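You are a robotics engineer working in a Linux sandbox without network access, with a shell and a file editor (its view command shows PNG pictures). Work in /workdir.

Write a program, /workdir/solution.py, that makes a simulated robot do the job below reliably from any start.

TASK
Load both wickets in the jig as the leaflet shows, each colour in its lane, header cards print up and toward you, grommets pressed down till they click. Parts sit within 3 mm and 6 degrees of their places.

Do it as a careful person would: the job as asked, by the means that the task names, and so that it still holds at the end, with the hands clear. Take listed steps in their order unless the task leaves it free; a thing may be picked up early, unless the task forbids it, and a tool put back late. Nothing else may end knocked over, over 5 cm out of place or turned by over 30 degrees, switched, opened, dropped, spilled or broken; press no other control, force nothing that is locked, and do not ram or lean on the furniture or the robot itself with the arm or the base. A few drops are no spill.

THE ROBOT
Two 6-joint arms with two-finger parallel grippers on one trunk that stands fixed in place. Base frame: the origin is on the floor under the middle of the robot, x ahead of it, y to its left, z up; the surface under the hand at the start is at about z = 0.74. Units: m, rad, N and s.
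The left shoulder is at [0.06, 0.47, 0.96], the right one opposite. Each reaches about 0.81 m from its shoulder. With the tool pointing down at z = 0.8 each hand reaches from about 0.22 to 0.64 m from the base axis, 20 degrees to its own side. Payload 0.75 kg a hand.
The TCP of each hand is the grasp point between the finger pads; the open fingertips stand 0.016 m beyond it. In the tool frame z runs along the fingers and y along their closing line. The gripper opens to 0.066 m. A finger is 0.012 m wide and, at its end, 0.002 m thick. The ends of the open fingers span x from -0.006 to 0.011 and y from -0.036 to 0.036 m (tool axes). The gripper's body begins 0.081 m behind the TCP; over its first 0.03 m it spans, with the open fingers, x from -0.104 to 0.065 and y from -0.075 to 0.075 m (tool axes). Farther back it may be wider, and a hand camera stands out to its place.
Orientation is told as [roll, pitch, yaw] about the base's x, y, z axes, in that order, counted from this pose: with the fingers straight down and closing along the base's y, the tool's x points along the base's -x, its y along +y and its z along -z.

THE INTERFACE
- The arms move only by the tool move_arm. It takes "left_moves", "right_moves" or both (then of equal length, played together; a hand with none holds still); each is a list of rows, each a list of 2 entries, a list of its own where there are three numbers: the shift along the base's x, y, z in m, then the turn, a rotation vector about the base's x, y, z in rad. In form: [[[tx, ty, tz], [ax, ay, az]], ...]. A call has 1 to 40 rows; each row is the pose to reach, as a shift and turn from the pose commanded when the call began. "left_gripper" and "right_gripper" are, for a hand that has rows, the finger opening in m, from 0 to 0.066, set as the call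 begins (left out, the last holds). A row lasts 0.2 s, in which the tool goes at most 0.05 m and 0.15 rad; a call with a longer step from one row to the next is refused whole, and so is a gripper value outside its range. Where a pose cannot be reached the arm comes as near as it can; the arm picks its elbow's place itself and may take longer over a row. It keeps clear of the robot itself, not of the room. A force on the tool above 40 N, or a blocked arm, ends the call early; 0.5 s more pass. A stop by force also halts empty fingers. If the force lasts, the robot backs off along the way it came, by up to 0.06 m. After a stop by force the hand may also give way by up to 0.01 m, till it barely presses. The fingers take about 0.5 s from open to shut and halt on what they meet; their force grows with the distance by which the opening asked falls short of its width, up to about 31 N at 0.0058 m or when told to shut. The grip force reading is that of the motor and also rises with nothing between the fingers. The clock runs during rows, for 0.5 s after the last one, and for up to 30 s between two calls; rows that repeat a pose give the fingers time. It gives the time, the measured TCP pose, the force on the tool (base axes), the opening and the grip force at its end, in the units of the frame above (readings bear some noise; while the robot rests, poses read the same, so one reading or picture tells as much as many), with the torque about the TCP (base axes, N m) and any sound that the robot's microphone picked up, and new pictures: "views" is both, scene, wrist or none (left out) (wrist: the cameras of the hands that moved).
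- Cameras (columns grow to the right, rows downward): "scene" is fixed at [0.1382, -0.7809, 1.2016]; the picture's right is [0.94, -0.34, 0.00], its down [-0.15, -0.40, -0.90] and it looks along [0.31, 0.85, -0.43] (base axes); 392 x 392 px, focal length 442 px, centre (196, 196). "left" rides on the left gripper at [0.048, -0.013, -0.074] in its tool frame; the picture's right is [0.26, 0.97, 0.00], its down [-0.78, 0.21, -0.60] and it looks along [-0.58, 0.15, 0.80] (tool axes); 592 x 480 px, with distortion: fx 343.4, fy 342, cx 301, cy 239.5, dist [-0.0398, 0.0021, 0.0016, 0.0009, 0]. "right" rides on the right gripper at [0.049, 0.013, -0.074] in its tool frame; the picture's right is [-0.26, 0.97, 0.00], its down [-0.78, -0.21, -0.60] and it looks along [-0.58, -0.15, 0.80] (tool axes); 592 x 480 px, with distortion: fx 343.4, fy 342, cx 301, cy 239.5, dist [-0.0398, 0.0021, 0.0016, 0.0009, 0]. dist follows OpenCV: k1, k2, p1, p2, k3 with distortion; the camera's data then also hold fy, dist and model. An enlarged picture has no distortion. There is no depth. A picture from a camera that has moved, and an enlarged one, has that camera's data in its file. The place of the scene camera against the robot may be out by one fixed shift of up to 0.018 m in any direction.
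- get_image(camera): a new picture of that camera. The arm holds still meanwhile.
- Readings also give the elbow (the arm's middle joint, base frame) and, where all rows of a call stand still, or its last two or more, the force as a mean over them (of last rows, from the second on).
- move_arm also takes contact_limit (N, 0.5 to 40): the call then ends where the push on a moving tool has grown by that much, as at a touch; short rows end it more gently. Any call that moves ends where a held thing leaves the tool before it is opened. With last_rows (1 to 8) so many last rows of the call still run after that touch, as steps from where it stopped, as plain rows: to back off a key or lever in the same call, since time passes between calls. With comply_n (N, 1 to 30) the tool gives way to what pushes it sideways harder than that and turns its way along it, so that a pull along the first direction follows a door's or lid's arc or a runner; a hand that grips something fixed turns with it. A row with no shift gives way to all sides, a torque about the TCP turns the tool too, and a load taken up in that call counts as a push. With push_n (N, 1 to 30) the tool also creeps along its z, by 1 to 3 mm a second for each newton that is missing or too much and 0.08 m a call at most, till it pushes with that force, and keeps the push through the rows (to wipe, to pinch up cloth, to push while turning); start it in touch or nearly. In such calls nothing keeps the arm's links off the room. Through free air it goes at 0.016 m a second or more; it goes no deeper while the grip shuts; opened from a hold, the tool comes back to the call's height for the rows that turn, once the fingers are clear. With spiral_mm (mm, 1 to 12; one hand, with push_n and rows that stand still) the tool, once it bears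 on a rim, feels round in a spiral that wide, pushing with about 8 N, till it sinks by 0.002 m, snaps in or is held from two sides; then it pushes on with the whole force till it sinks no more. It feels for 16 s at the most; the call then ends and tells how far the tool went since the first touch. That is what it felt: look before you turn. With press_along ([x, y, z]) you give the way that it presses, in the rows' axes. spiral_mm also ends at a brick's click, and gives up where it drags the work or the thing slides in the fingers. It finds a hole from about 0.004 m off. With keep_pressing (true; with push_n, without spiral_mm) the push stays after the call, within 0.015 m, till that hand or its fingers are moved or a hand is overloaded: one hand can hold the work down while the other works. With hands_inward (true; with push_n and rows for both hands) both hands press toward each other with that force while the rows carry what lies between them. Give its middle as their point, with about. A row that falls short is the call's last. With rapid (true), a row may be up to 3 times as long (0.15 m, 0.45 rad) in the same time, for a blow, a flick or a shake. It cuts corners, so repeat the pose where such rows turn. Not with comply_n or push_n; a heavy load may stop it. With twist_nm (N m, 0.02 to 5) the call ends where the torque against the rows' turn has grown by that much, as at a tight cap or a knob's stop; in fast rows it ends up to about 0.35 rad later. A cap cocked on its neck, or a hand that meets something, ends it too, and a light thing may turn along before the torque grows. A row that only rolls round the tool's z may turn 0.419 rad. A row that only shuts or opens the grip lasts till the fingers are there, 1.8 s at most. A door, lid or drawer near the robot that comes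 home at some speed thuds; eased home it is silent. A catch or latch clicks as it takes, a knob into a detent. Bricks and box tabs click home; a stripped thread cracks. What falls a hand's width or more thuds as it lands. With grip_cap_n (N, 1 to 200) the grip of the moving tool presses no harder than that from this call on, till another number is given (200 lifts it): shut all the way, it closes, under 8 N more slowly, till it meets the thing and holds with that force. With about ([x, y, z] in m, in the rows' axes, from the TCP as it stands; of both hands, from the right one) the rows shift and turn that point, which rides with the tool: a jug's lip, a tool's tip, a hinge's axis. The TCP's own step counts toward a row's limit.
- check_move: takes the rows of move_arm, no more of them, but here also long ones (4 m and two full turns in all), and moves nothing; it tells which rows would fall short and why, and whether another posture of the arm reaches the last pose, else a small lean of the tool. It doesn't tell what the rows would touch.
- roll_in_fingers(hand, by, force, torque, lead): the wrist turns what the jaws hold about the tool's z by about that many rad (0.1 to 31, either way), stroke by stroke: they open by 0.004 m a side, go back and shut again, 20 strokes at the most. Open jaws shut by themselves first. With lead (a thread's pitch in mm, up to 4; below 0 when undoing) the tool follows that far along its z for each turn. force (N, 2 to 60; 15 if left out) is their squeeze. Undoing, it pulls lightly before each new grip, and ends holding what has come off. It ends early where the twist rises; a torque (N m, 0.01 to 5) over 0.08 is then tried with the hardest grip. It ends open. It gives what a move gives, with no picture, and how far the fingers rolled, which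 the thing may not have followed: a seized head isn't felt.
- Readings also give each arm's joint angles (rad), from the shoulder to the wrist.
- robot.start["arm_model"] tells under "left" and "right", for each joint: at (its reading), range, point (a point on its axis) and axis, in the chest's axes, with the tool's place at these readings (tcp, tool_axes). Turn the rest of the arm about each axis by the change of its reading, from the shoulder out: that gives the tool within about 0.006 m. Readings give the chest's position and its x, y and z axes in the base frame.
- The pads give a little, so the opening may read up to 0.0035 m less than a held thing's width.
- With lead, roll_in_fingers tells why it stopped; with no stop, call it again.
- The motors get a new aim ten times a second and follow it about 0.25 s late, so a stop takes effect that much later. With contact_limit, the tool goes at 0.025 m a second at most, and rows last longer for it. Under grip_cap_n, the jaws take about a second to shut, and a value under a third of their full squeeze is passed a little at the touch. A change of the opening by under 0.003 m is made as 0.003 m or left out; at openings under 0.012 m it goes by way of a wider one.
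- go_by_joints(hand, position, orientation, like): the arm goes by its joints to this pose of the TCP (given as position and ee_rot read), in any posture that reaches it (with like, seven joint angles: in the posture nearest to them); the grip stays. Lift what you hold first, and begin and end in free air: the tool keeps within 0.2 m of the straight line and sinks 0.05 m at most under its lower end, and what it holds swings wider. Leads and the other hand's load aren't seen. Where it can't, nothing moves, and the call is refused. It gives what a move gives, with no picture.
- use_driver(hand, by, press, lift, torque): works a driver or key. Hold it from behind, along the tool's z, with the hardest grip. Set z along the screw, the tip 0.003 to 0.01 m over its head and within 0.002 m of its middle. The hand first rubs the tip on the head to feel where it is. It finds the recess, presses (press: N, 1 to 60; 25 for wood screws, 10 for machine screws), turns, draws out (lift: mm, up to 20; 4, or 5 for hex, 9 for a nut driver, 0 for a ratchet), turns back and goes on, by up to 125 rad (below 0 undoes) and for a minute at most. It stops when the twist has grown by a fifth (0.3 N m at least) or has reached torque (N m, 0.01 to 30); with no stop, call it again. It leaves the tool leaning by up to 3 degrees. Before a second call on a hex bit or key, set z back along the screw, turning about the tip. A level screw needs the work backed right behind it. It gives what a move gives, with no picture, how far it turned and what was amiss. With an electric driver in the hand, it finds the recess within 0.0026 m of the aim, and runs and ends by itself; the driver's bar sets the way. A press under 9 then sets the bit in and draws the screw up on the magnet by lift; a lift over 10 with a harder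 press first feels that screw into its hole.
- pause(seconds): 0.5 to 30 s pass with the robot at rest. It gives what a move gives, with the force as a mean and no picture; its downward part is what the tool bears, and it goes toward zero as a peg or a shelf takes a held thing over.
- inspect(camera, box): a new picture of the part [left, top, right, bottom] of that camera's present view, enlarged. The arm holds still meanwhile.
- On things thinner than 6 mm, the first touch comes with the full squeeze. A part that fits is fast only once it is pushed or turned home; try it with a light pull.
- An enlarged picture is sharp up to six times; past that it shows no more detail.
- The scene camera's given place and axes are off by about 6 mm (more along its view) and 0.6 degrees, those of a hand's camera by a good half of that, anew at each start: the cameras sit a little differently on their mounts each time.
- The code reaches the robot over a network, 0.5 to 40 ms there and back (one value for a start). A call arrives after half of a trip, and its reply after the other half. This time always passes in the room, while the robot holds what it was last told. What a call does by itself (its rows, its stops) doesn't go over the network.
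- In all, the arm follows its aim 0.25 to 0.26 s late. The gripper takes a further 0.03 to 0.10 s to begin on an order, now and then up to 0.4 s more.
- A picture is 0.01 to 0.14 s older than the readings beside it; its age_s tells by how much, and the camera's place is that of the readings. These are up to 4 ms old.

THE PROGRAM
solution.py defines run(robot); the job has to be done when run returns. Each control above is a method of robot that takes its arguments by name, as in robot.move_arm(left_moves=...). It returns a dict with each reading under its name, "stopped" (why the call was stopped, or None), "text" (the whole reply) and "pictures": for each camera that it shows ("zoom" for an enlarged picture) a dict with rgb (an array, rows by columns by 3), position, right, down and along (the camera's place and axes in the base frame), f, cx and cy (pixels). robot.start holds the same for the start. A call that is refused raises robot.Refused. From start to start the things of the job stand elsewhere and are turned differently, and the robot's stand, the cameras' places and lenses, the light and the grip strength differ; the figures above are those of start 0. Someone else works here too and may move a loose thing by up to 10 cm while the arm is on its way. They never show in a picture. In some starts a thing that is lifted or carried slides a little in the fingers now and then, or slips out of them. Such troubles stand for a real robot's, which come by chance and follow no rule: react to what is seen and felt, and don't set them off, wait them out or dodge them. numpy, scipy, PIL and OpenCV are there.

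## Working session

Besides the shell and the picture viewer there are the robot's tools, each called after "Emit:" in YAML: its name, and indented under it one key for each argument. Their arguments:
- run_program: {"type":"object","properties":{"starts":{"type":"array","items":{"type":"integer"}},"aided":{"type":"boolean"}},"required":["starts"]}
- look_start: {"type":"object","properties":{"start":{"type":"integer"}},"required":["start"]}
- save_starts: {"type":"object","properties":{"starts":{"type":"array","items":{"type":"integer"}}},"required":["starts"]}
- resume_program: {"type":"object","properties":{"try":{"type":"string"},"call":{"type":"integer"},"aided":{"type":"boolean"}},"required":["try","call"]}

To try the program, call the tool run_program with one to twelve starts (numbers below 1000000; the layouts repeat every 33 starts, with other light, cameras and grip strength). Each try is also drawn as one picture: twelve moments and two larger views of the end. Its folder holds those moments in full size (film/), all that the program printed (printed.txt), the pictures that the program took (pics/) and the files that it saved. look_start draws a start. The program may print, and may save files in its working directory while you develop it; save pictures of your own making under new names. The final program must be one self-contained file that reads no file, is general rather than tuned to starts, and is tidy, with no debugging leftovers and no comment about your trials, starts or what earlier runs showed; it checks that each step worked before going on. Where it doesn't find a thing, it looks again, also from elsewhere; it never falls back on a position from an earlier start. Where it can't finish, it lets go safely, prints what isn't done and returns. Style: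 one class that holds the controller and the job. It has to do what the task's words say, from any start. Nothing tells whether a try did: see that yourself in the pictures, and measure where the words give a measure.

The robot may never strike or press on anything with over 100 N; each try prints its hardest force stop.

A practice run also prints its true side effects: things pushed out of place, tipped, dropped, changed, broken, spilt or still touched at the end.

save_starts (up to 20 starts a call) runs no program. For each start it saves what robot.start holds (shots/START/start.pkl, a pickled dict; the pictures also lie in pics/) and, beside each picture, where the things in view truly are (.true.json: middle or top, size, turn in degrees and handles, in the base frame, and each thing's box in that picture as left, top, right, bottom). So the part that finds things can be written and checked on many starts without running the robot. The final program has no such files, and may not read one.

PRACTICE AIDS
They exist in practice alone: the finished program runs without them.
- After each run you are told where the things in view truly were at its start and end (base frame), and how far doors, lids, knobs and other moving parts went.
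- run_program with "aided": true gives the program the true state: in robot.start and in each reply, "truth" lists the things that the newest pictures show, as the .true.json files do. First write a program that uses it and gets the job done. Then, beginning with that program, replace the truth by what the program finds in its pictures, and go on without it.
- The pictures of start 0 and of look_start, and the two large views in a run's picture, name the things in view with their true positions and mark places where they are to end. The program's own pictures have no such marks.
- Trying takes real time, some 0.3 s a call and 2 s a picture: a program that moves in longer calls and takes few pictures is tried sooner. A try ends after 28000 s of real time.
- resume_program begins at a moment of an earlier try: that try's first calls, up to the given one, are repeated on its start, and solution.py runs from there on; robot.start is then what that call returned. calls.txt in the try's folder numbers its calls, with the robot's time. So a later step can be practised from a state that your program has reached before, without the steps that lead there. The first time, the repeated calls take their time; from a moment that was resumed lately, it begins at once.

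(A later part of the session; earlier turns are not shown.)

```bash
cd /workdir; wc -l dev/core.py dev/final_v3.py solution.py; sed -n 1,420p dev/core.py
```

```text
  1989 dev/core.py
  1932 dev/final_v3.py
  2145 solution.py
  6066 total
"""Loads two wire wickets in the jig: wickets, backing cards, bag wads, header cards, grommets.

Each arm first calibrates itself against the jig with its hand camera. From then on all poses are
in the jig's frame: the origin lies on the table under the middle between the two slots, x points
away from the robot and z up. Things are found by colour, measured by fitting their edges, and
measured again in the fingers before they are set in.
"""
from contextlib import suppress
from itertools import product
from types import SimpleNamespace as Record

import cv2
import numpy as np
from scipy.optimize import least_squares
from scipy.spatial.transform import Rotation

SIDES = ("left", "right")

# ---- The robot (m, rad) ----
UPPER_ARM, FOREARM, HAND, JOINT_AXES = (0.05955, 0.0, 0.3), 0.3, 0.1998, (2, 1, 1, 2, 1, 2)
# How far a joint's command must lead its reading against its load and its friction, at lift angles 0 and 1.
SAG = np.array([[0, -13.5, -5.5, 0, -1.5, 0], [0, -27.5, -5.5, 0, -1.5, 0]]) * 1e-3
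PLAY = np.array([[1.3, 10, 2, 1.2, 0.3, 1.2], [1.3, 16, 2, 1.2, 0.3, 1.2]]) * 1e-3
STIFFNESS = np.array([43, 265, 227, 10, 37, 10])  # N m per rad
DOWN = np.diag([-1.0, 1.0, -1.0, 1.0])  # the tool pointing down and facing along x
TIP = np.array([0.0036, 0.0, 0.0151])  # midway between the fingertips, in the tool frame
EYE = np.array([0.048, 0.0, -0.074])  # about where a hand's camera is
OPEN, TRUNK_FRONT, MOST_BEND, MOST_LEAN = 0.066, 0.15, 2.35, 0.92
# A finger's cross-sections from the tip up: z, x range, and y range beyond half the opening.
FINGER = np.array([[0.0151, -0.0013, 0.0085, 0.0, 0.0019],
                   [-0.0399, -0.0207, 0.0196, 0.0051, 0.0254],
                   [-0.0520, -0.0270, 0.0290, 0.0065, 0.0280],
                   [-0.0810, -0.0270, 0.0270, 0.0080, 0.0280]])

# ---- The things of the job (m); a flat part's origin lies under the middle between its holes ----
TABLE_Z, JIG_TOP, REST_TOP, SLOT_FLOOR, LANE_Y, LEG_Y = 0.74, 0.026, 0.014, 0.005, 0.052, 0.016
LEG_RADIUS, HOLE_RADIUS, BORE_RADIUS = 0.002, 0.003, 0.0021
CHAMFER, SQUASH = 0.001, 0.0046  # of a grommet: its rims, and the share by which a newton of grip flattens it
LEAFLET_SLOPE = np.radians(63)
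RIBS = ((-0.116, -0.102), (0.004, 0.018), (0.088, 0.124))  # along a card rest
BOXES = {
    "pedestal": ((-0.200, -0.800, 0), (0.190, 0.800, 0.105)),  # the robot's own, which the hands must keep off
    "jig": ((-0.195, -0.100, 0), (0.045, 0.100, JIG_TOP)),
    "leaflet": ((0, -0.210, 0), (0.200, 0.210, 0.265)),
    "holder": ((-0.022, -0.032, 0), (0.022, 0.032, 0.026)),
    "rest": ((-0.130, -0.018, 0), (0.130, 0.018, 0.003)),
    "wicket": ((-0.002, -0.018, 0), (0.002, 0.018, 0.082)),
    "backing": ((-0.170, -0.028, 0), (0.016, 0.028, 0.004)),
    "blue": ((-0.170, -0.028, 0), (0.016, 0.028, 0.014)),
    "pink": ((-0.170, -0.028, 0), (0.016, 0.028, 0.014)),
    "header": ((-0.026, -0.028, 0), (0.016, 0.028, 0.004)),
    "grommet": ((-0.007, -0.007, 0), (0.007, 0.007, 0.012)),
}
BOXES = {kind: np.array(box, float) for kind, box in BOXES.items()}
LEG_TOP = SLOT_FLOOR + BOXES["wicket"][1, 2]
PROP = BOXES["wicket"] + np.outer((-1, 1), (0.004, 0.004, 0))  # legs too thick to pass between a part's spheres
SQUEEZE = {"backing": 12, "header": 12, "grommet": 9}  # N; cards and rubber are held gently
# How far a held part may have moved along and about the tool's axes, or a twisted wicket along and about its own.
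STEADY, SLID = (0.002, 0.0007, 0.002, 0.015, 0.04, 0.015), (0.004, 0.001, 0.005, 0.03, 0.15, 0.1)
COCKED, TWISTED = (0.0015, 0.0007, 0.0015, 0.03, 0.2, 0.03), (0.0005, 0.0005, 0.0002, 0.012, 0.025, 0.12)
# What it costs, against an awkward hold, to put a part down on its way, and to brush against what is loaded.
DETOUR, LAST_RESORT = 2.0, 100.0
COUNTS = {"blue": 2, "pink": 2, "backing": 2, "header": 2, "holder": 2, "grommet": 4, "wicket": 2}
TABLE = np.array([[-0.42, -0.72], [0.32, 0.66]])  # where things are looked for
BEHIND_JIG = np.array([[0.06, -0.25], [0.32, 0.25]])  # where the leaflet's foot is looked for
WADS, CARDS = ("blue", "pink"), ("backing", "header")
FLAT = WADS + CARDS
LABEL = np.array([[0.024, -0.026, JIG_TOP], [0.041, 0.026, JIG_TOP]])  # about a lane's middle
SLOT = np.array([[-0.00275, -0.0184, JIG_TOP], [0.00275, 0.0184, JIG_TOP]])
# Colours against the table's: log red/green, log blue/green, least log brightness.
GREY = (0.06, 0.04)
COLOURS = {"jig": (0.25, -0.30, -0.9), "holder": (0.30, -0.28, -0.9), "rest": (0.28, -0.23, -0.9),
           "backing": (0.33, -0.38, -0.9), "blue": (-0.31, 0.28, -0.7), "pink": (0.35, 0.15, -0.6),
           "header": (*GREY, 0.2), "leaflet": (*GREY, 0.05), "grommet": (0.92, -0.03, -1.9)}

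# ---- Where the cameras look; y and yaw count toward the arm's own side ----
# For the calibration: x and y on the jig, the distance, and the hand's yaw and lean in degrees.
JIG_VIEWS = ((-0.06, 0, 0.30, -30, -10), (-0.04, 0, 0.26, -70, 0), (-0.03, 0.03, 0.24, -20, 20),
             (-0.02, 0.02, 0.22, 25, 0), (-0.06, 0.03, 0.27, 70, -15), (-0.05, 0, 0.26, 140, -35),
             (-0.01, -0.02, 0.22, -50, 25), (0, 0.04, 0.21, 0, -5), (-0.05, 0, 0.32, 10, 10),
             (-0.05, 0, 0.30, -50, -20), (-0.05, 0.05, 0.28, 45, -20))
# For the survey: x and y in the robot's base frame.
TABLE_VIEWS = ((0.33, 0.04), (0.56, 0.04), (0.57, 0.24), (0.33, 0.26), (0.33, 0.47), (0.54, 0.44))


def frame(shift=(0, 0, 0), turn=(0, 0, 0)):
    """Pose matrices from shifts and rotation vectors."""
    shift, turn = np.broadcast_arrays(np.asarray(shift, float), np.asarray(turn, float))
    pose = np.zeros(shift.shape[:-1] + (4, 4))
    rotation = Rotation.from_rotvec(np.array(turn).reshape(-1, 3)).as_matrix()
    pose[..., :3, :3] = rotation.reshape(shift.shape + (3,))
    pose[..., :3, 3] = shift
    pose[..., 3, 3] = 1
    return pose


def spin(axis, angle):
    """Pose matrices that turn about one coordinate axis."""
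    pose = np.tile(np.eye(4), np.shape(angle) + (1, 1))
    i, j = (axis + 1) % 3, (axis + 2) % 3
    pose[..., i, i] = pose[..., j, j] = np.cos(angle)
    pose[..., j, i] = np.sin(angle)
    pose[..., i, j] = -pose[..., j, i]
    return pose


def twist(pose):
    """Shifts and rotation vectors of pose matrices, six numbers each."""
    turn = Rotation.from_matrix(pose[..., :3, :3].reshape(-1, 3, 3)).as_rotvec()
    return np.concatenate([pose[..., :3, 3], turn.reshape(pose.shape[:-2] + (3,))], -1)


def inverse(pose):
    result = np.array(pose)
    result[..., :3, :3] = np.swapaxes(pose[..., :3, :3], -1, -2)
    result[..., :3, 3] = -np.einsum("...ij,...j->...i", result[..., :3, :3], pose[..., :3, 3])
    return result


def apply(pose, points):
    """Carries one point, or a list of points, by one pose or by many."""
    points = np.asarray(points, pose.dtype)
    if points.ndim == 1:
        return pose[..., :3, :3] @ points + pose[..., :3, 3]
    return points @ np.swapaxes(pose[..., :3, :3], -1, -2) + pose[..., None, :3, 3]


def raised(pose, height):
    return frame((0, 0, height)) @ pose


def length(vectors):
    return np.linalg.norm(vectors, axis=-1)


def heading(pose):
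    return np.arctan2(pose[..., 1, 0], pose[..., 0, 0])


def wrap(angle):
    return (angle + np.pi) % (2 * np.pi) - np.pi


def grid(*axes):
    """All combinations of the given values, one per row."""
    return np.stack(np.meshgrid(*axes, indexing="ij"), -1).reshape(-1, len(axes))


def corners(box):
    return grid(*np.transpose(box))


def middle_of(kind, pose):
    return apply(pose, BOXES[kind].mean(0))


def grounded(kind, pose):
    """A part's pose shifted till its middle is over the origin and it touches the ground."""
    points = apply(pose, corners(BOXES[kind]))
    return frame(-np.append(points.mean(0)[:2], points[:, 2].min())) @ pose


def seats(kind):
    """The ways in which a part can rest on a level top, the steadiest first."""
    tilts = {"wicket": (np.pi / 2, 0), "grommet": (0, np.pi / 2)}.get(kind, [0])
    return [grounded(kind, spin(1, tilt)) for tilt in tilts]


def levelled(kind, pose):
    """A flat part's pose once its high side has come down."""
    points = apply(pose, corners(BOXES[kind]))
    return frame(np.append(points.mean(0)[:2], points[:, 2].min()), (0, 0, heading(pose))) @ seats(kind)[0]


def wedged(pose):
    """The poses in which a wicket can stick on one corner between the ends of its slot, from its upright pose."""
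    tilts = np.radians(np.r_[-75:-14:3, 15:76:3])
    corner = np.outer(np.sign(tilts), (0, -SLOT[1, 1], 0))
    sunk = (spin(0, 2 * tilts) @ frame(corner))[:, :3, 3]  # a square corner keeps to the half circle under the rims
    return raised(pose, JIG_TOP - SLOT_FLOOR) @ frame(sunk) @ spin(0, tilts) @ frame(-corner)


def hanging(kind, pose):
    """The poses in which a part can stick on the legs on its way down, tail low, from its pose at home."""
    rises, tilts = grid(np.arange(0, LEG_TOP - pose[2, 3], 0.002), np.radians(np.arange(30))).T
    poses = frame(np.outer(rises, (0, 0, 1))) @ pose @ spin(1, -tilts)
    return poses[rises + BOXES[kind][0, 0] * np.sin(tilts) > -0.002]


def planes(points):
    """The six outward planes of a block whose eight corners are ordered as by corners()."""
    block, result = points.reshape(2, 2, 2, 3), []
    for axis, end in product(range(3), range(2)):
        face = block.take(end, axis).reshape(4, 3)
        normal = np.cross(face[3] - face[0], face[2] - face[1])
        normal *= np.sign(normal @ (face.mean(0) - points.mean(0))) / length(normal)
        result.append(np.append(normal, -(face @ normal).max()))
    return np.array(result)


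def blocks(kind):
    """The corners of the convex blocks that make up a thing."""
    points = corners(BOXES[kind])
    if kind == "leaflet":
        points[:4, 0] = points[:4, 2] / np.tan(LEAFLET_SLOPE)
    if kind == "rest":
        return [points] + [grid(rib, BOXES[kind][:, 1], (0, REST_TOP)) for rib in RIBS]
    if kind == "wicket":
        return [points * (1, LEG_RADIUS / points[-1, 1], 1) + (0, y, 0) for y in (LEG_Y, -LEG_Y)]
    return [points]


def solids_of(things):
    """The planes of all blocks of these things."""
    solids = [planes(apply(thing.pose, block)) for thing in things for block in blocks(thing.kind)]
    return np.array(solids).reshape(-1, 6, 4)


def finger_blocks(opening):
    """The corners of the blocks that make up both fingers, in the tool frame."""
    return np.array([[(cut[1 + i], side * (opening / 2 + cut[3 + j]), cut[0])
                      for i, j, cut in product(range(2), range(2), FINGER[n:n + 2])]
                     for n, side in product(range(len(FINGER) - 1), (1, -1))])


def hidden(eye, points, solids):
    """Which points lie behind any of the solids, as seen from the eye."""
    if not len(solids):
        return np.zeros(len(points), bool)
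    height = solids[..., :3] @ eye + solids[..., 3]
    rate = np.einsum("spk,nk->nsp", solids[..., :3], points - eye)
    crossing = -height / np.where(abs(rate) < 1e-12, 1e-12, rate)
    enter = np.where(rate < 0, crossing, 0).max(-1)
    leave = np.where(rate >= 0, crossing, 0.99).min(-1)
    return (enter < leave).any(-1)


def ground(spots, solids):
    """The height of the table, or of the highest solid, at each spot."""
    heights = np.zeros(spots.shape[:-1])
    for solid in solids:
        up = solid[:, 2] > -1e-9
        slopes = np.where(up, np.maximum(solid[:, 2], 1e-9), solid[:, 2])
        levels = -(spots[..., :2] @ solid[:, :2].T + solid[:, 3]) / slopes
        top, bottom = levels[..., up].min(-1), levels[..., ~up].max(-1)
        heights = np.where(top > bottom, np.maximum(heights, top), heights)
    return heights


def relief_of(solids, area):
    """A map of the heights in and round an area (low and high x, y)."""
    xs, ys = (np.arange(low - 0.1, high + 0.1, 0.002) for low, high in np.transpose(area))
    heights = np.float32(ground(grid(xs, ys), solids)).reshape(len(xs), -1)
    return Record(heights=heights, corner=np.float32([xs[0], ys[0]]), cell=0.002)


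def ring(centre, radius, count=16):
    """A level circle as a list of short segments."""
    angle = np.linspace(0, 2 * np.pi, count + 1)
    radius *= 1 + (np.pi / count) ** 2 / 2  # the segments' middles lie on the circle
    points = np.add(centre, radius * np.stack([np.cos(angle), np.sin(angle), 0 * angle], -1))
    return list(zip(points, points[1:]))


def rod_sides(start, end, radius, eye):
    """The two outlines of a cylinder as seen from the eye."""
    start, end = np.array(start, float), np.array(end, float)
    across = np.cross(end - start, eye - start)
    across *= radius / (length(across) + 1e-12)
    return [(start + across, end + across), (start - across, end - across)]


def box_edges(box, eye):
    """The edges of a box that the eye can see; a box without height gives its four sides."""
    facing = np.array([eye < box[0], eye > box[1]])
    edges = []
    for axis, i, j in product(range(3), range(2), range(2)):
        u, v = (axis + 1) % 3, (axis + 2) % 3
        if box[1, axis] > box[0, axis] and (facing[i, u] or facing[j, v]):
            edge = box.copy()
            edge[:, u], edge[:, v] = box[i, u], box[j, v]
            edges.append(edge)
    return list(np.unique(edges, axis=0)) if edges else []


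def outline(kind, eye):
    """The segments that a thing shows to the eye, in the thing's frame."""
    if kind == "fingers":
        return [block[[a, b]] for block in finger_blocks(OPEN)[:2] for a, b in ((0, 1), (0, 4), (6, 7))]
    if kind == "leaflet":
        return [blocks(kind)[0][[a, b]] for a, b in ((0, 1), (0, 2), (2, 3))]
    top = BOXES[kind][1, 2]
    if kind == "wicket":
        legs = [((0, y, 0.004), (0, y, top - LEG_RADIUS)) for y in (LEG_Y, -LEG_Y)]
        bar = rod_sides((0, -0.013, LEG_RADIUS), (0, 0.013, LEG_RADIUS), LEG_RADIUS, eye)
        edges = 3 * bar  # it counts thrice, since it alone shows a twist
        for foot, head in legs:
            sides = rod_sides(foot, head, LEG_RADIUS, eye)
            across = sides[0][1] - head
            up = np.cross(eye - head, across) / length(eye - head)
            up *= np.sign(up[2])
            arc = [head + np.cos(a) * across + np.sin(a) * up for a in np.linspace(0, np.pi, 7)]
            bend = [(0, foot[1], LEG_RADIUS) + np.cos(a) * across * np.sign(across[1] * foot[1]) - np.sin(a) * up
                    for a in np.linspace(0, np.pi / 2, 5)]
            edges += sides + list(zip(arc, arc[1:])) + list(zip(bend, bend[1:]))
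        return edges
    if kind == "grommet":
        radius = BOXES[kind][1, 0]
        face, rim, far_rim = abs(top * (eye[2] < top / 2) - np.array([top, top - CHAMFER, CHAMFER]))
        edges = rod_sides((0, 0, rim), (0, 0, far_rim), radius, eye) + ring((0, 0, rim), radius, 24)
        edges += [edge for edge in ring((0, 0, far_rim), radius, 24) if (edge[0] + edge[1])[:2] @ eye[:2] > 0]
        if not 0 < eye[2] < top:
            edges += ring((0, 0, face), radius - CHAMFER, 12) + ring((0, 0, face), BORE_RADIUS, 12)
        return edges
    edges = box_edges(BOXES[kind], eye)
    if kind in FLAT:
        edges += ring((0, LEG_Y, top), HOLE_RADIUS) + ring((0, -LEG_Y, top), HOLE_RADIUS)
    if kind == "jig":
        for y in (LANE_Y, -LANE_Y):
            edges += box_edges(LABEL + (0, y, 0), eye)
            far = -np.sign(eye[0]) * SLOT[1, 0]  # a slot's far side shows two edges, so it is left out
            edges += [edge for edge in box_edges(SLOT + (0, y, 0), eye) if not (edge[:, 0] == far).all()]
    return edges


def project(view, points):
    """Pixels of points that are given in the camera's frame."""
    return points[..., :2] / np.maximum(points[..., 2:], 1e-3) * view.focal + view.centre


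def silhouette(view, camera, solids):
    """Which pixels of a view show any of the solids; camera is the camera's pose in their frame."""
    rows, columns = view.image.shape[:2]
    pixels = grid(np.arange(1.5, rows, 4), np.arange(1.5, columns, 4))[:, ::-1]
    rays = np.column_stack([(pixels - view.centre) / view.focal, np.ones(len(pixels))])
    covered = hidden(camera[:3, 3], apply(camera, rays), solids)
    return cv2.resize(covered.reshape(rows // 4, -1).astype(np.float32), (columns, rows)) > 0.5


def sample(image, pixels):
    """Interpolated values of an image; zero outside it."""
    flat = np.ascontiguousarray(pixels, np.float32).reshape(-1, pixels.shape[-2], 2)
    return cv2.remap(image, flat, None, cv2.INTER_LINEAR).reshape(pixels.shape[:-1] + image.shape[2:])


def values_at(view, image, points):
    """The values of an image that is laid out like a view, where the view shows these points."""
    return sample(image, project(view, apply(inverse(view.camera), points))[None])[0]


class Trouble(Exception):
    """A step didn't work."""


class WicketLoader:
    """The controller and the job."""

    def __init__(self, robot):
        self.robot = robot
        # A fit or a plan that has nothing to go on ends in one of the last three.
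        self.failures = (Trouble, robot.Refused, ValueError, IndexError, cv2.error)
        self.random = np.random.default_rng(0)
        self.arms = [self.describe_arm(side, robot.start) for side in SIDES]
        self.things, self.lanes, self.places = [], [], []
        self.active, self.last_seen, self.snaps = self.arms[0], np.zeros(3), 0
        self.patience = 70  # how many more patches of the table may be searched
        self.read(robot.start)

    # ---------------------------------------------------------------- kinematics

    @staticmethod
    def describe_arm(side, start):
        """What is known of an arm before its calibration."""
        model, picture = start["arm_model"][side], start["pictures"][side]
        joints = [0, 1, 3, 4, 5, 6]
        mirror = -1 if side == "left" else 1
        tool = frame(start[side + "_position"], Rotation.from_euler("xyz", start[side + "_ee_rot"]).as_rotvec())
        axes = Rotation.from_matrix(np.transpose([picture[key] for key in ("right", "down", "along")]))
        mount = inverse(tool @ DOWN) @ frame(picture["position"], axes.as_rotvec())
        centre = np.array([picture["cx"], picture["cy"]]) - 0.5
        lens = np.array([[picture["f"], 0, centre[0]], [0, picture["fy"], centre[1]], [0, 0, 1]])
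        ideal = np.array([[picture["f"], 0, centre[0]], [0, picture["f"], centre[1]], [0, 0, 1]])
        rectify = cv2.initUndistortRectifyMap(lens, np.array(picture["dist"], float), None, ideal,
                                              picture["rgb"].shape[1::-1], cv2.CV_32FC1)
        return Record(side=side, outward=-mirror, joints=joints, signs=np.array([mirror, 1, 1, mirror, 1, mirror]),
                      limits=np.array(model["range"])[joints],
                      shoulder=np.add(model["point"][1], start["chest position"]),
                      base=frame((0, 0, -TABLE_Z)), offsets=np.zeros(6), mount=mount, given_mount=mount,
                      focal=picture["f"], centre=centre, rectify=rectify, table_colour=None,
                      command=None, ways=np.zeros(6), held=None, grip=None, width=0.0, sightings=[], shunned=[])

    @staticmethod
    def links(arm, q):
        """The frames of the six joints and of the tool in the base frame."""
        steps = [arm.shoulder, (0, 0, 0), UPPER_ARM, (0, 0, FOREARM), (0, 0, 0), (0, 0, 0)]
        pose, result = np.eye(4), []
        for joint, (step, axis) in enumerate(zip(steps, JOINT_AXES)):
            turn = spin(axis, q[..., joint])
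            turn[..., :3, 3] = step
            pose = pose @ turn
            result.append(pose)
        return result + [pose @ frame((0, 0, HAND))]

    def jacobian(self, arm, q, point=(0, 0, 0)):
        """How a point of the tool shifts and the tool turns with each joint, in the base frame."""
        *links, tool = self.links(arm, q)
        axes = np.array([link[:3, axis] for link, axis in zip(links, JOINT_AXES)])
        levers = apply(tool, point) - np.array([link[:3, 3] for link in links])
        return np.vstack([np.cross(axes, levers).T, axes.T])

    def tool(self, arm, q=None):
        """The tool's true pose at these joint readings, or at the present ones."""
        return arm.base @ self.links(arm, (arm.q if q is None else q) + arm.offsets)[-1]

    @staticmethod
    def joints_for(arm, poses):
        """Joint readings that give these true tool poses, and the room (rad) left to the arm's limits."""
        poses = inverse(arm.base) @ poses
        x, y, z = np.moveaxis(poses[..., :3, 3] - HAND * poses[..., :3, 2] - arm.shoulder, -1, 0)
        upper, crank = length(UPPER_ARM), np.arctan2(UPPER_ARM[0], UPPER_ARM[2])
```

```bash
cd /workdir; sed -n 420,800p dev/core.py
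```

```text
        upper, crank = length(UPPER_ARM), np.arctan2(UPPER_ARM[0], UPPER_ARM[2])
        cosine = (x * x + y * y + z * z - upper ** 2 - FOREARM ** 2) / (2 * upper * FOREARM)
        bend = np.arccos(np.clip(cosine, -1, np.cos(0.2)))
        swing = np.arctan2(y, x)
        lift = np.arctan2(np.hypot(x, y), z) - np.arctan2(FOREARM * np.sin(bend), upper + FOREARM * np.cos(bend))
        wrist = spin(1, -lift - bend) @ spin(2, -swing) @ poses
        q = np.stack([swing, lift - crank, bend + crank, np.arctan2(wrist[..., 1, 2], wrist[..., 0, 2]),
                      np.arccos(np.clip(wrist[..., 2, 2], -1, 1)), np.arctan2(wrist[..., 2, 1], -wrist[..., 2, 0])], -1)
        q = q - arm.offsets
        room = np.minimum(q - arm.limits[:, 0], arm.limits[:, 1] - q).min(-1)
        room = np.minimum.reduce([room, np.cos(0.2) - cosine + 0.02, q[..., 4] - 0.25, 1.9 - abs(q[..., 3]),
                                  MOST_BEND - q[..., 2], 3 * (x + arm.shoulder[0] - TRUNK_FRONT)])
        return np.clip(q, arm.limits[:, 0] + 0.02, arm.limits[:, 1] - 0.02), room - 0.02

    def read(self, reply):
        """Takes over the readings of a reply; the joint and tool readings are weighed together."""
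        self.reply = reply
        self.snaps += any(sound in str(reply.get("heard")) for sound in ("snap", "click"))
        weights = np.repeat([1 / 0.00013, 1 / 0.0006], 3)
        for arm in self.arms:
            q = np.array(reply[arm.side + "_joint angles"])[arm.joints] * arm.signs
            tool, jacobian = self.links(arm, q)[-1], self.jacobian(arm, q) * weights[:, None]
            turn = Rotation.from_euler("xyz", reply[arm.side + "_ee_rot"]).as_matrix() @ (DOWN @ inverse(tool))[:3, :3]
            error = np.append(reply[arm.side + "_position"] - tool[:3, 3], Rotation.from_matrix(turn).as_rotvec())
            information = jacobian.T @ jacobian + np.eye(6) / 0.0006 ** 2
            arm.q = q + np.linalg.solve(information, jacobian.T @ (error * weights))
            arm.opening = reply[arm.side + "_gripper_width"]
            if arm.held:
                arm.held.pose = self.tool(arm) @ arm.grip
        return reply

    # ---------------------------------------------------------------- motion

    @staticmethod
    def lead(q, ways):
        """How far the command must be ahead of joints that move these ways."""
        sag, play = (table[0] + np.clip(q[1], -0.3, 1.2) * (table[1] - table[0]) for table in (SAG, PLAY))
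        return sag + ways * play

    def anchor(self, arm):
        """Makes the commanded pose known by commanding the present one outright."""
        command = arm.q + self.lead(arm.q, 0)
        pose = self.links(arm, command)[-1]
        arm.command, arm.ways = arm.q, np.zeros(6)
        with suppress(self.robot.Refused):
            self.read(self.robot.go_by_joints(
                hand=arm.side, position=pose[:3, 3].tolist(),
                orientation=Rotation.from_matrix((pose @ DOWN)[:3, :3]).as_euler("xyz").tolist(),
                like=list(self.reply[arm.side + "_joint angles"])))
            arm.command = command

    def follow(self, arm, waypoints, stride=0.04, opening=None, **options):
        """Commands the joint waypoints in turn, at most stride m a row."""
        rows, last = [], arm.command
        for waypoint in waypoints:
            poses = self.links(arm, np.linspace(last, waypoint, 9))[-1]
            steps = twist(inverse(poses[:-1]) @ poses[1:])
            count = 8 * max(length(steps[:, :3]).max() / stride, length(steps[:, 3:]).max() / (3.2 * stride))
            rows += list(np.linspace(last, waypoint, max(1, int(np.ceil(count))) + 1)[1:])
            last = waypoint
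        if opening is not None:
            options[arm.side + "_gripper"] = float(opening)
        while rows:
            start = self.links(arm, arm.command)[-1]
            poses = self.links(arm, np.array(rows[:40]))[-1]
            turns = twist(poses @ inverse(start))[:, 3:]
            count = int(np.argmax(np.append(length(turns) > 2.6, True)))
            moves = np.stack([poses[:, :3, 3] - start[:3, 3], turns], 1)[:count].tolist()
            self.read(self.robot.move_arm(**{arm.side + "_moves": moves}, **options))
            arm.command, rows = rows[count - 1], rows[count:]
            if self.reply["stopped"]:
                reason = self.reply["stopped"]
                if arm.held and "left the tool" in reason:
                    self.lose(arm)
                self.anchor(arm)
                raise Trouble(f"the {arm.side} arm was stopped: {reason}")

    def commands(self, arm, path, extra=0.0):
        """The commands that take the joints from where they are through these readings."""
        commands = []
        for last, q in zip([arm.q, *path], path):
            arm.ways = np.where(abs(q - last) > 0.0003, np.sign(q - last), arm.ways)
            commands += [stop + self.lead(stop, arm.ways) + extra for stop in ((q,) if commands else (last, q))]
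        return commands

    def glide(self, arm, pose, stride=0.008, opening=None):
        """Moves the tool straight to a pose. What the command leads by beyond the rule is kept up."""
        start = self.tool(arm)
        step = twist(inverse(start) @ pose)
        count = int(max(length(step[:3]), length(step[3:]) / 5) / stride) + 1
        shares = np.arange(1, count + 1)[:, None] / count
        path = self.joints_for(arm, start @ frame(shares * step[:3], shares * step[3:]))[0]
        commands = self.commands(arm, path, np.clip(arm.command - arm.q - self.lead(arm.q, arm.ways), -0.012, 0.012))
        self.follow(arm, commands + commands[-1:] * 2, opening=opening)

    def rise(self, arm, height, stride=0.008, opening=None):
        """Moves the tool straight up, or down."""
        self.glide(arm, raised(self.tool(arm), height), stride, opening)

    def nod(self, arm, height):
        """Lifts or lowers the tool by the shoulder alone, whose friction then can't throw it off sideways."""
        before, step = self.lead(arm.q, arm.ways), np.zeros(6)
        step[1] = height / self.jacobian(arm, arm.q)[2, 1]
        arm.ways[1] = np.sign(step[1])
        self.follow(arm, [arm.command + step + self.lead(arm.q, arm.ways) - before] * 2, 0.008)

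    def miss(self, arm, pose, point):
        """The shift of a point that rides with the tool, and the turn, still needed to reach a tool pose."""
        tool = self.tool(arm)
        return np.append(apply(pose, point) - apply(tool, point), twist(pose @ inverse(tool))[3:])

    def settle(self, arm, pose, point=TIP):
        """Brings the tool to within a few millimetres of a pose in free air."""
        for attempt in range(7):
            miss = self.miss(arm, pose, point)
            if length(miss[:3]) < 0.0025 + 0.0003 * attempt and length(miss[3:]) < 0.02:
                return
            if attempt == 3:
                self.anchor(arm)
            self.glide(arm, pose)
        raise Trouble(f"the {arm.side} arm stays off its aim")

    def correction(self, arm, pose, point):
        """A step of the joints with little friction against a point's level miss, at the price of a slight lean."""
        light, weights, step = [0, 3, 4, 5], np.array([1, 1, 0, 0.02, 0.02, 0.1]), np.zeros(6)
        miss = self.miss(arm, pose, point).reshape(2, 3) @ arm.base[:3, :3]
        jacobian = self.jacobian(arm, arm.q, point)[:, light]
        step[light] = np.linalg.lstsq(jacobian * weights[:, None], miss.ravel() * weights, None)[0]
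        arm.ways = np.where(abs(step) > 0.0003, np.sign(step), arm.ways)
        return 0.7 * np.clip(step, -0.02, 0.02)

    def trim(self, arm, pose, point, tolerance, attempts=12):
        """Takes out a point's level miss."""
        for attempt in range(attempts):
            if length(self.miss(arm, pose, point)[:2]) < tolerance * (1 + attempt / 12):
                return
            self.follow(arm, [arm.command + self.correction(arm, pose, point)] * 2)

    def sink(self, arm, pose, point, stride=0.002):
        """Lowers the tool till a point is at a pose's height. False if it stays above."""
        for _ in range(3):
            if self.miss(arm, pose, point)[2] < -0.001:
                self.rise(arm, self.miss(arm, pose, point)[2], stride)
        return self.miss(arm, pose, point)[2] > -0.002

    def approach(self, arm, pose, point, tolerance):
        """Comes down on a pose in small steps, so that all joints are under way and a point is on its line."""
        self.settle(arm, raised(pose, 0.008), point)
        for height, slack in ((0.004, 1.6), (0, 1)):
            self.rise(arm, min(self.miss(arm, pose, point)[2] + height, -0.001), 0.002)
            self.trim(arm, pose, point, slack * tolerance)

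    def set_fingers(self, arm, opening, squeeze=200):
        self.follow(arm, [arm.command] * 3, opening=opening, grip_cap_n=squeeze)

    # ---------------------------------------------------------------- collisions

    def of_kind(self, *kinds):
        return [thing for thing in self.things if thing.kind in kinds]

    def solids(self, without=()):
        """The solids of all known things but the given ones."""
        return solids_of(thing for thing in self.things if not any(thing is other for other in without))

    def loaded(self):
        """The solids of the parts that are in their places."""
        return solids_of(thing for thing in self.things if thing.placed)

    @staticmethod
    def hand_spheres(opening):
        """Spheres (x, y, z, radius) that cover the gripper, in the tool frame."""
        spheres = []
        for rise in (0.001, 0.004, 0.009, 0.015, 0.023, 0.033, 0.046, 0.062, 0.080):
            z = TIP[2] - rise
            front, rear, inner, outer = (np.interp(-z, -FINGER[:, 0], column) for column in FINGER[:, 1:].T)
            radius = (outer - inner) / 2
            for x, side in product(np.linspace(front + radius, rear - radius, 3), (1, -1)):
                spheres.append((x, side * (opening / 2 + inner + radius), z, radius))
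        spheres += [(x, y, -0.096, 0.020) for x, y in grid((-0.014, 0.014), np.linspace(-0.061, 0.061, 7))]
        spheres += [(0.054, y, -0.083, 0.016) for y in (-0.015, 0, 0.015)] + [(0.035, 0, -0.09, 0.01)]
        spheres += [(x, y, -0.118, 0.025) for x, y in grid((-0.085, -0.06), (-0.008, 0.008))]
        spheres += [(0, 0, z, 0.042) for z in (-0.135, -0.17, -0.205)]
        return np.array(spheres)

    @staticmethod
    def part_spheres(kind, pose):
        """Spheres that cover a part at this pose."""
        low, high = BOXES[kind]
        radius = (high - low).min() / 2
        spots = [np.linspace(a + radius, b - radius, 1 + int(np.ceil((b - a - 2 * radius) / 0.012 - 1e-6)))
                 for a, b in zip(low, high)]
        centres = apply(pose, grid(*spots))
        return np.column_stack([centres, np.full(len(centres), radius)])

    @staticmethod
    def clearance(poses, spheres, solids, floor=0.0):
        """The least gap between the spheres, carried by each pose, and the solids or the floor."""
        centres = apply(poses.astype(np.float32), spheres[:, :3])
        gap = centres[..., 2] - floor
        bounds = corners([centres.reshape(-1, 3).min(0), centres.reshape(-1, 3).max(0)])
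        for solid in solids.astype(np.float32):
            if (bounds @ solid[:, :3].T + solid[:, 3]).min(0).max() < 0.07:
                gap = np.minimum(gap, np.maximum.reduce([centres @ plane[:3] + plane[3] for plane in solid]))
        return (gap - spheres[:, 3]).min(-1)

    def travel(self, arm, goal, opening=None):
        """Goes through free air to these joint readings, rising as far as the way needs."""
        spheres = self.hand_spheres(max(arm.opening, opening or 0))
        if arm.held:
            spheres = np.vstack([spheres, self.part_spheres(arm.held.kind, arm.grip)])
        solids = self.solids(without=[arm.held])
        ends = self.tool(arm, np.array([arm.q, goal]))
        best = None
        for height in (0, 0.06, 0.09, 0.12, 0.15, 0.18, 0.22, 0.26):
            lifted = frame(np.outer(np.maximum(height - ends[:, 2, 3], 0), (0, 0, 1))) @ ends
            high = [q if np.allclose(pose, end) else self.joints_for(arm, pose)[0]
                    for q, pose, end in zip((arm.q, goal), lifted, ends)]
            gap = self.clearance(self.tool(arm, np.linspace(*high, 40)), spheres, solids).min()
            if best is None or gap > best[0] + 0.002:
                best = gap, high
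            if gap > 0.025:
                break
        route = [arm.q, *best[1], goal]
        route = [q for last, q in zip(route, route[1:]) if abs(q - last).max() > 1e-6] + [goal]
        self.follow(arm, self.commands(arm, route), 0.025 if arm.held else 0.045, opening)

    def park(self, arm):
        """Takes an arm out of the way, high on its own side."""
        pose = arm.base @ frame((0.27, arm.outward * 0.52, TABLE_Z + 0.26)) @ DOWN
        goal = self.joints_for(arm, pose)[0]
        if abs(goal - arm.q).max() > 0.15:
            self.travel(arm, goal)

    def take_turn(self, arm):
        """Parks the other arm, so that this one has the table to itself."""
        for other in self.arms:
            if other is not arm:
                self.park(other)
        self.active = arm

    # ---------------------------------------------------------------- pictures

    def look(self, arm):
        """A rectified picture from the hand's camera, with what is needed to measure in it."""
        self.follow(arm, [arm.command], views="wrist")
        picture = self.reply["pictures"][arm.side]
        image = cv2.remap(np.float32(picture["rgb"]), *arm.rectify, cv2.INTER_CUBIC, borderMode=cv2.BORDER_REPLICATE)
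        view = Record(arm=arm, q=arm.q, opening=arm.opening, image=cv2.GaussianBlur(image, (0, 0), 0.7),
                      focal=arm.focal, centre=arm.centre, camera=self.tool(arm) @ arm.mount, masked=False)
        self.mask_fingers(view)
        return view

    @staticmethod
    def mask_fingers(view):
        """Notes which pixels of a view show the room, not the fingers."""
        fingers = np.array([planes(block) for block in finger_blocks(view.opening)])
        view.free = cv2.erode(np.float32(~silhouette(view, view.arm.mount, fingers)), np.ones((9, 9)), borderValue=0)

    def mask_known(self, view):
        """Blanks out the leaflet and the edges of all known things in a view, lest they pass for a lost thing."""
        solids, view.masked = self.solids(), True
        leaflet = silhouette(view, view.camera, solids_of(self.of_kind("leaflet")))
        view.free *= cv2.erode(np.float32(~leaflet), np.ones((15, 15)))
        for thing in self.things:
            points = self.visible_edges(view, thing.kind, thing.pose, solids, 2)[0]
            for column, row in project(view, apply(inverse(view.camera) @ thing.pose, points)):
                cv2.circle(view.free, (round(column), round(row)), 2, 0, -1)

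    def learn_table_colour(self, view):
        """Takes the commonest near-grey colour on the table as the camera's white balance."""
        arm = view.arm
        spots = apply(arm.base, grid(np.arange(0.22, 0.6, 0.004), np.arange(-0.4, 0.5, 0.004), [TABLE_Z]))
        shades = np.log(values_at(view, view.image, spots)[values_at(view, view.free, spots) > 0.9] + 4)
        tints = shades[:, [0, 2]] - shades[:, 1:2]
        counts, reds, blues = np.histogram2d(*tints.T, np.arange(-0.2, 0.14, 0.01))
        red, blue = np.unravel_index(cv2.GaussianBlur(counts, (0, 0), 1.5).argmax(), counts.shape)
        common = length(tints - (reds[red] + 0.005, blues[blue] + 0.005)) < 0.035
        arm.table_colour = np.percentile(shades[common], 60, axis=0).astype(np.float32)

    @staticmethod
    def tints(view):
        """Each pixel's colour against the table's, as in COLOURS."""
        red, green, blue = cv2.split(np.log(np.maximum(view.image, 0) + 4) - view.arm.table_colour)
        return red - green, blue - green, green

    def likeness(self, view, kind):
        """How well each pixel has the thing's colour, from -1 to 1; 0 where the fingers are."""
        (red, blue, green), (want_red, want_blue, darkest) = self.tints(view), COLOURS[kind]
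        strength = float(np.hypot(want_red, want_blue))
        along, across = (red * want_red + blue * want_blue) / strength, (red * want_blue - blue * want_red) / strength
        glare = np.clip((view.image.min(-1) - 190) / 50, 0, 1) * (kind in WADS)
        miss = np.maximum(0.55 * strength * (1 - glare) - along, 0) + np.maximum(along - 1.3 * strength - 0.05, 0)
        miss = (miss / 0.06) ** 2 + (across / (0.1 if darkest > 0 else 0.05 + 0.12 * strength) / (1 + glare)) ** 2
        miss += (np.minimum(green - darkest, 0) / 0.1) ** 2
        return (2 * np.exp(-miss / 2) - 1) * view.free

    @staticmethod
    def edge_field(image, free):
        """Per pixel, the direction of any edge as a doubled-angle vector of length up to 1."""
        dx, dy = (cv2.Sobel(image, cv2.CV_32F, *order, scale=1 / 8) for order in ((1, 0), (0, 1)))
        xx, yy, xy = ((a * b) @ np.ones(3, np.float32) for a, b in ((dx, dx), (dy, dy), (dx, dy)))
        return np.dstack([xx - yy, 2 * xy]) * (free / (xx + yy + 60))[..., None]

    # ---------------------------------------------------------------- measuring

    @staticmethod
    def visible_edges(view, kind, pose, solids, spacing):
        """Points on a thing's visible edges, about spacing pixels apart, and the edges' directions."""
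        eye = view.camera[:3, 3]
        local_eye = apply(inverse(pose), eye)
        points, directions = [np.zeros((0, 3))], [np.zeros((0, 3))]
        for start, end in outline(kind, local_eye):
            span, distance = length(end - start), length((start + end) / 2 - local_eye)
            slant = np.sqrt(max(1 - ((end - start) @ ((start + end) / 2 - local_eye) / span / distance) ** 2, 0))
            count = max(1, int(span * slant / distance * view.focal / spacing))
            points.append(start + np.outer((np.arange(count) + 0.5) / count, end - start))
            directions.append(np.tile((end - start) / span, (count, 1)))
        points, directions = np.vstack(points), np.vstack(directions)
        seen = ~hidden(eye, apply(pose, points), solids)
        return points[seen], directions[seen]

    def locate(self, kind, guess, views, spread, pivot=None, without=()):
        """Fits a thing's edges to the views.

        spread holds the six standard deviations of the guess along and about the pivot's axes.
        The result tells the pose, the share of visible edge points that met an edge (support),
        their number, the share of the top that has the right colour, and the fit's information.
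        """
        pivot = guess @ frame(BOXES[kind].mean(0)) if pivot is None else pivot
        spread, seat = np.asarray(spread, float), inverse(pivot) @ guess
        solids = self.solids(without) if kind != "fingers" else np.zeros((0, 6, 4))
        clues = [self.clues(view, kind, guess, solids) for view in views]
        shifts = self.random.normal(size=(1500, 6)) * spread
        shifts[0] = 0
        for blur, scatter in ((6, 0.3), (3, 0.12), (2, 0.05), (1.2, 0)):
            poses = pivot @ frame(shifts[:, :3], shifts[:, 3:]) @ seat
            score = sum(self.agreement(clue, poses, blur) for clue in clues)
            score = score / max(score.max(), 1e-6) - 0.004 * ((shifts / spread) ** 2).sum(1)
            best = shifts[np.argsort(-score)[:40]]
            shifts = np.repeat(best, 20, 0)
            shifts += self.random.normal(size=shifts.shape) * spread * scatter
            shifts[::20] = best
        starts = (best[0], best[12], np.zeros(6))
        fits = [self.refine(kind, clues, pivot, seat, shift, spread, solids) for shift in starts]
        return max(fits, key=lambda fit: fit.merit)

    def clues(self, view, kind, pose, solids):
        """What one view offers for finding a thing near this pose."""
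        eye, (low, high) = view.camera[:3, 3], BOXES.get(kind, (0, 0))
        free = view.free if kind != "fingers" else cv2.erode(np.ones_like(view.free), np.ones((9, 9)), borderValue=0)
        points, directions = self.visible_edges(view, kind, pose, solids, 12)
        clue = Record(view=view, free=free, points=points, directions=directions, colour=None)
        if kind == "wicket":  # the glints along the wire would pass for its edges
            clue.view = Record(**vars(view))
            clue.view.image = cv2.morphologyEx(view.image, cv2.MORPH_OPEN, np.ones((5, 5)))
        if kind == "wicket" and not view.arm.held and (view.masked or pose[2, 2] < 0.7):
            # Dropped wire is known by being thin.
            size = 2 * int(3 * LEG_RADIUS * view.focal / length(middle_of(kind, pose) - eye)) + 3
            clue.thin = view.image - cv2.medianBlur(np.uint8(np.clip(view.image, 0, 255)), size)
            contrast = cv2.blur(clue.thin ** 2 @ np.ones(3, np.float32), (3, 3))
            clue.colour = (contrast - 60) / (contrast + 60) * free
            face = np.vstack([grid([0], [LEG_Y, -LEG_Y], np.linspace(0.008, 0.078, 10)),
                              grid([0], np.linspace(-0.012, 0.012, 5), [LEG_RADIUS])])
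        elif kind in COLOURS and kind != "leaflet" and view.arm.table_colour is not None:
            inset = np.linspace(0.2, 0.8, 4) if kind == "grommet" else np.linspace(0.06, 0.94, 6)
            clue.colour, face = self.likeness(view, kind), low + grid(inset, inset, [1]) * (high - low)
        if clue.colour is not None:
            clue.face = face[~hidden(eye, apply(pose, face), solids)]
            clue.colour = clue.colour if len(clue.face) else None
        clue.field = self.edge_field(clue.view.image, free)
        return clue

    @staticmethod
    def agreement(clue, poses, blur):
        """How well a view's edges and colours agree with each of the poses."""
        if not len(clue.points):
            return np.zeros(len(poses))
        poses = (inverse(clue.view.camera) @ poses).astype(np.float32)
        pixels = project(clue.view, apply(poses, clue.points))
        du, dv = np.moveaxis(project(clue.view, apply(poses, clue.points + 0.001 * clue.directions)) - pixels, -1, 0)
        field = sample(cv2.GaussianBlur(clue.field, (0, 0), blur), pixels)
```

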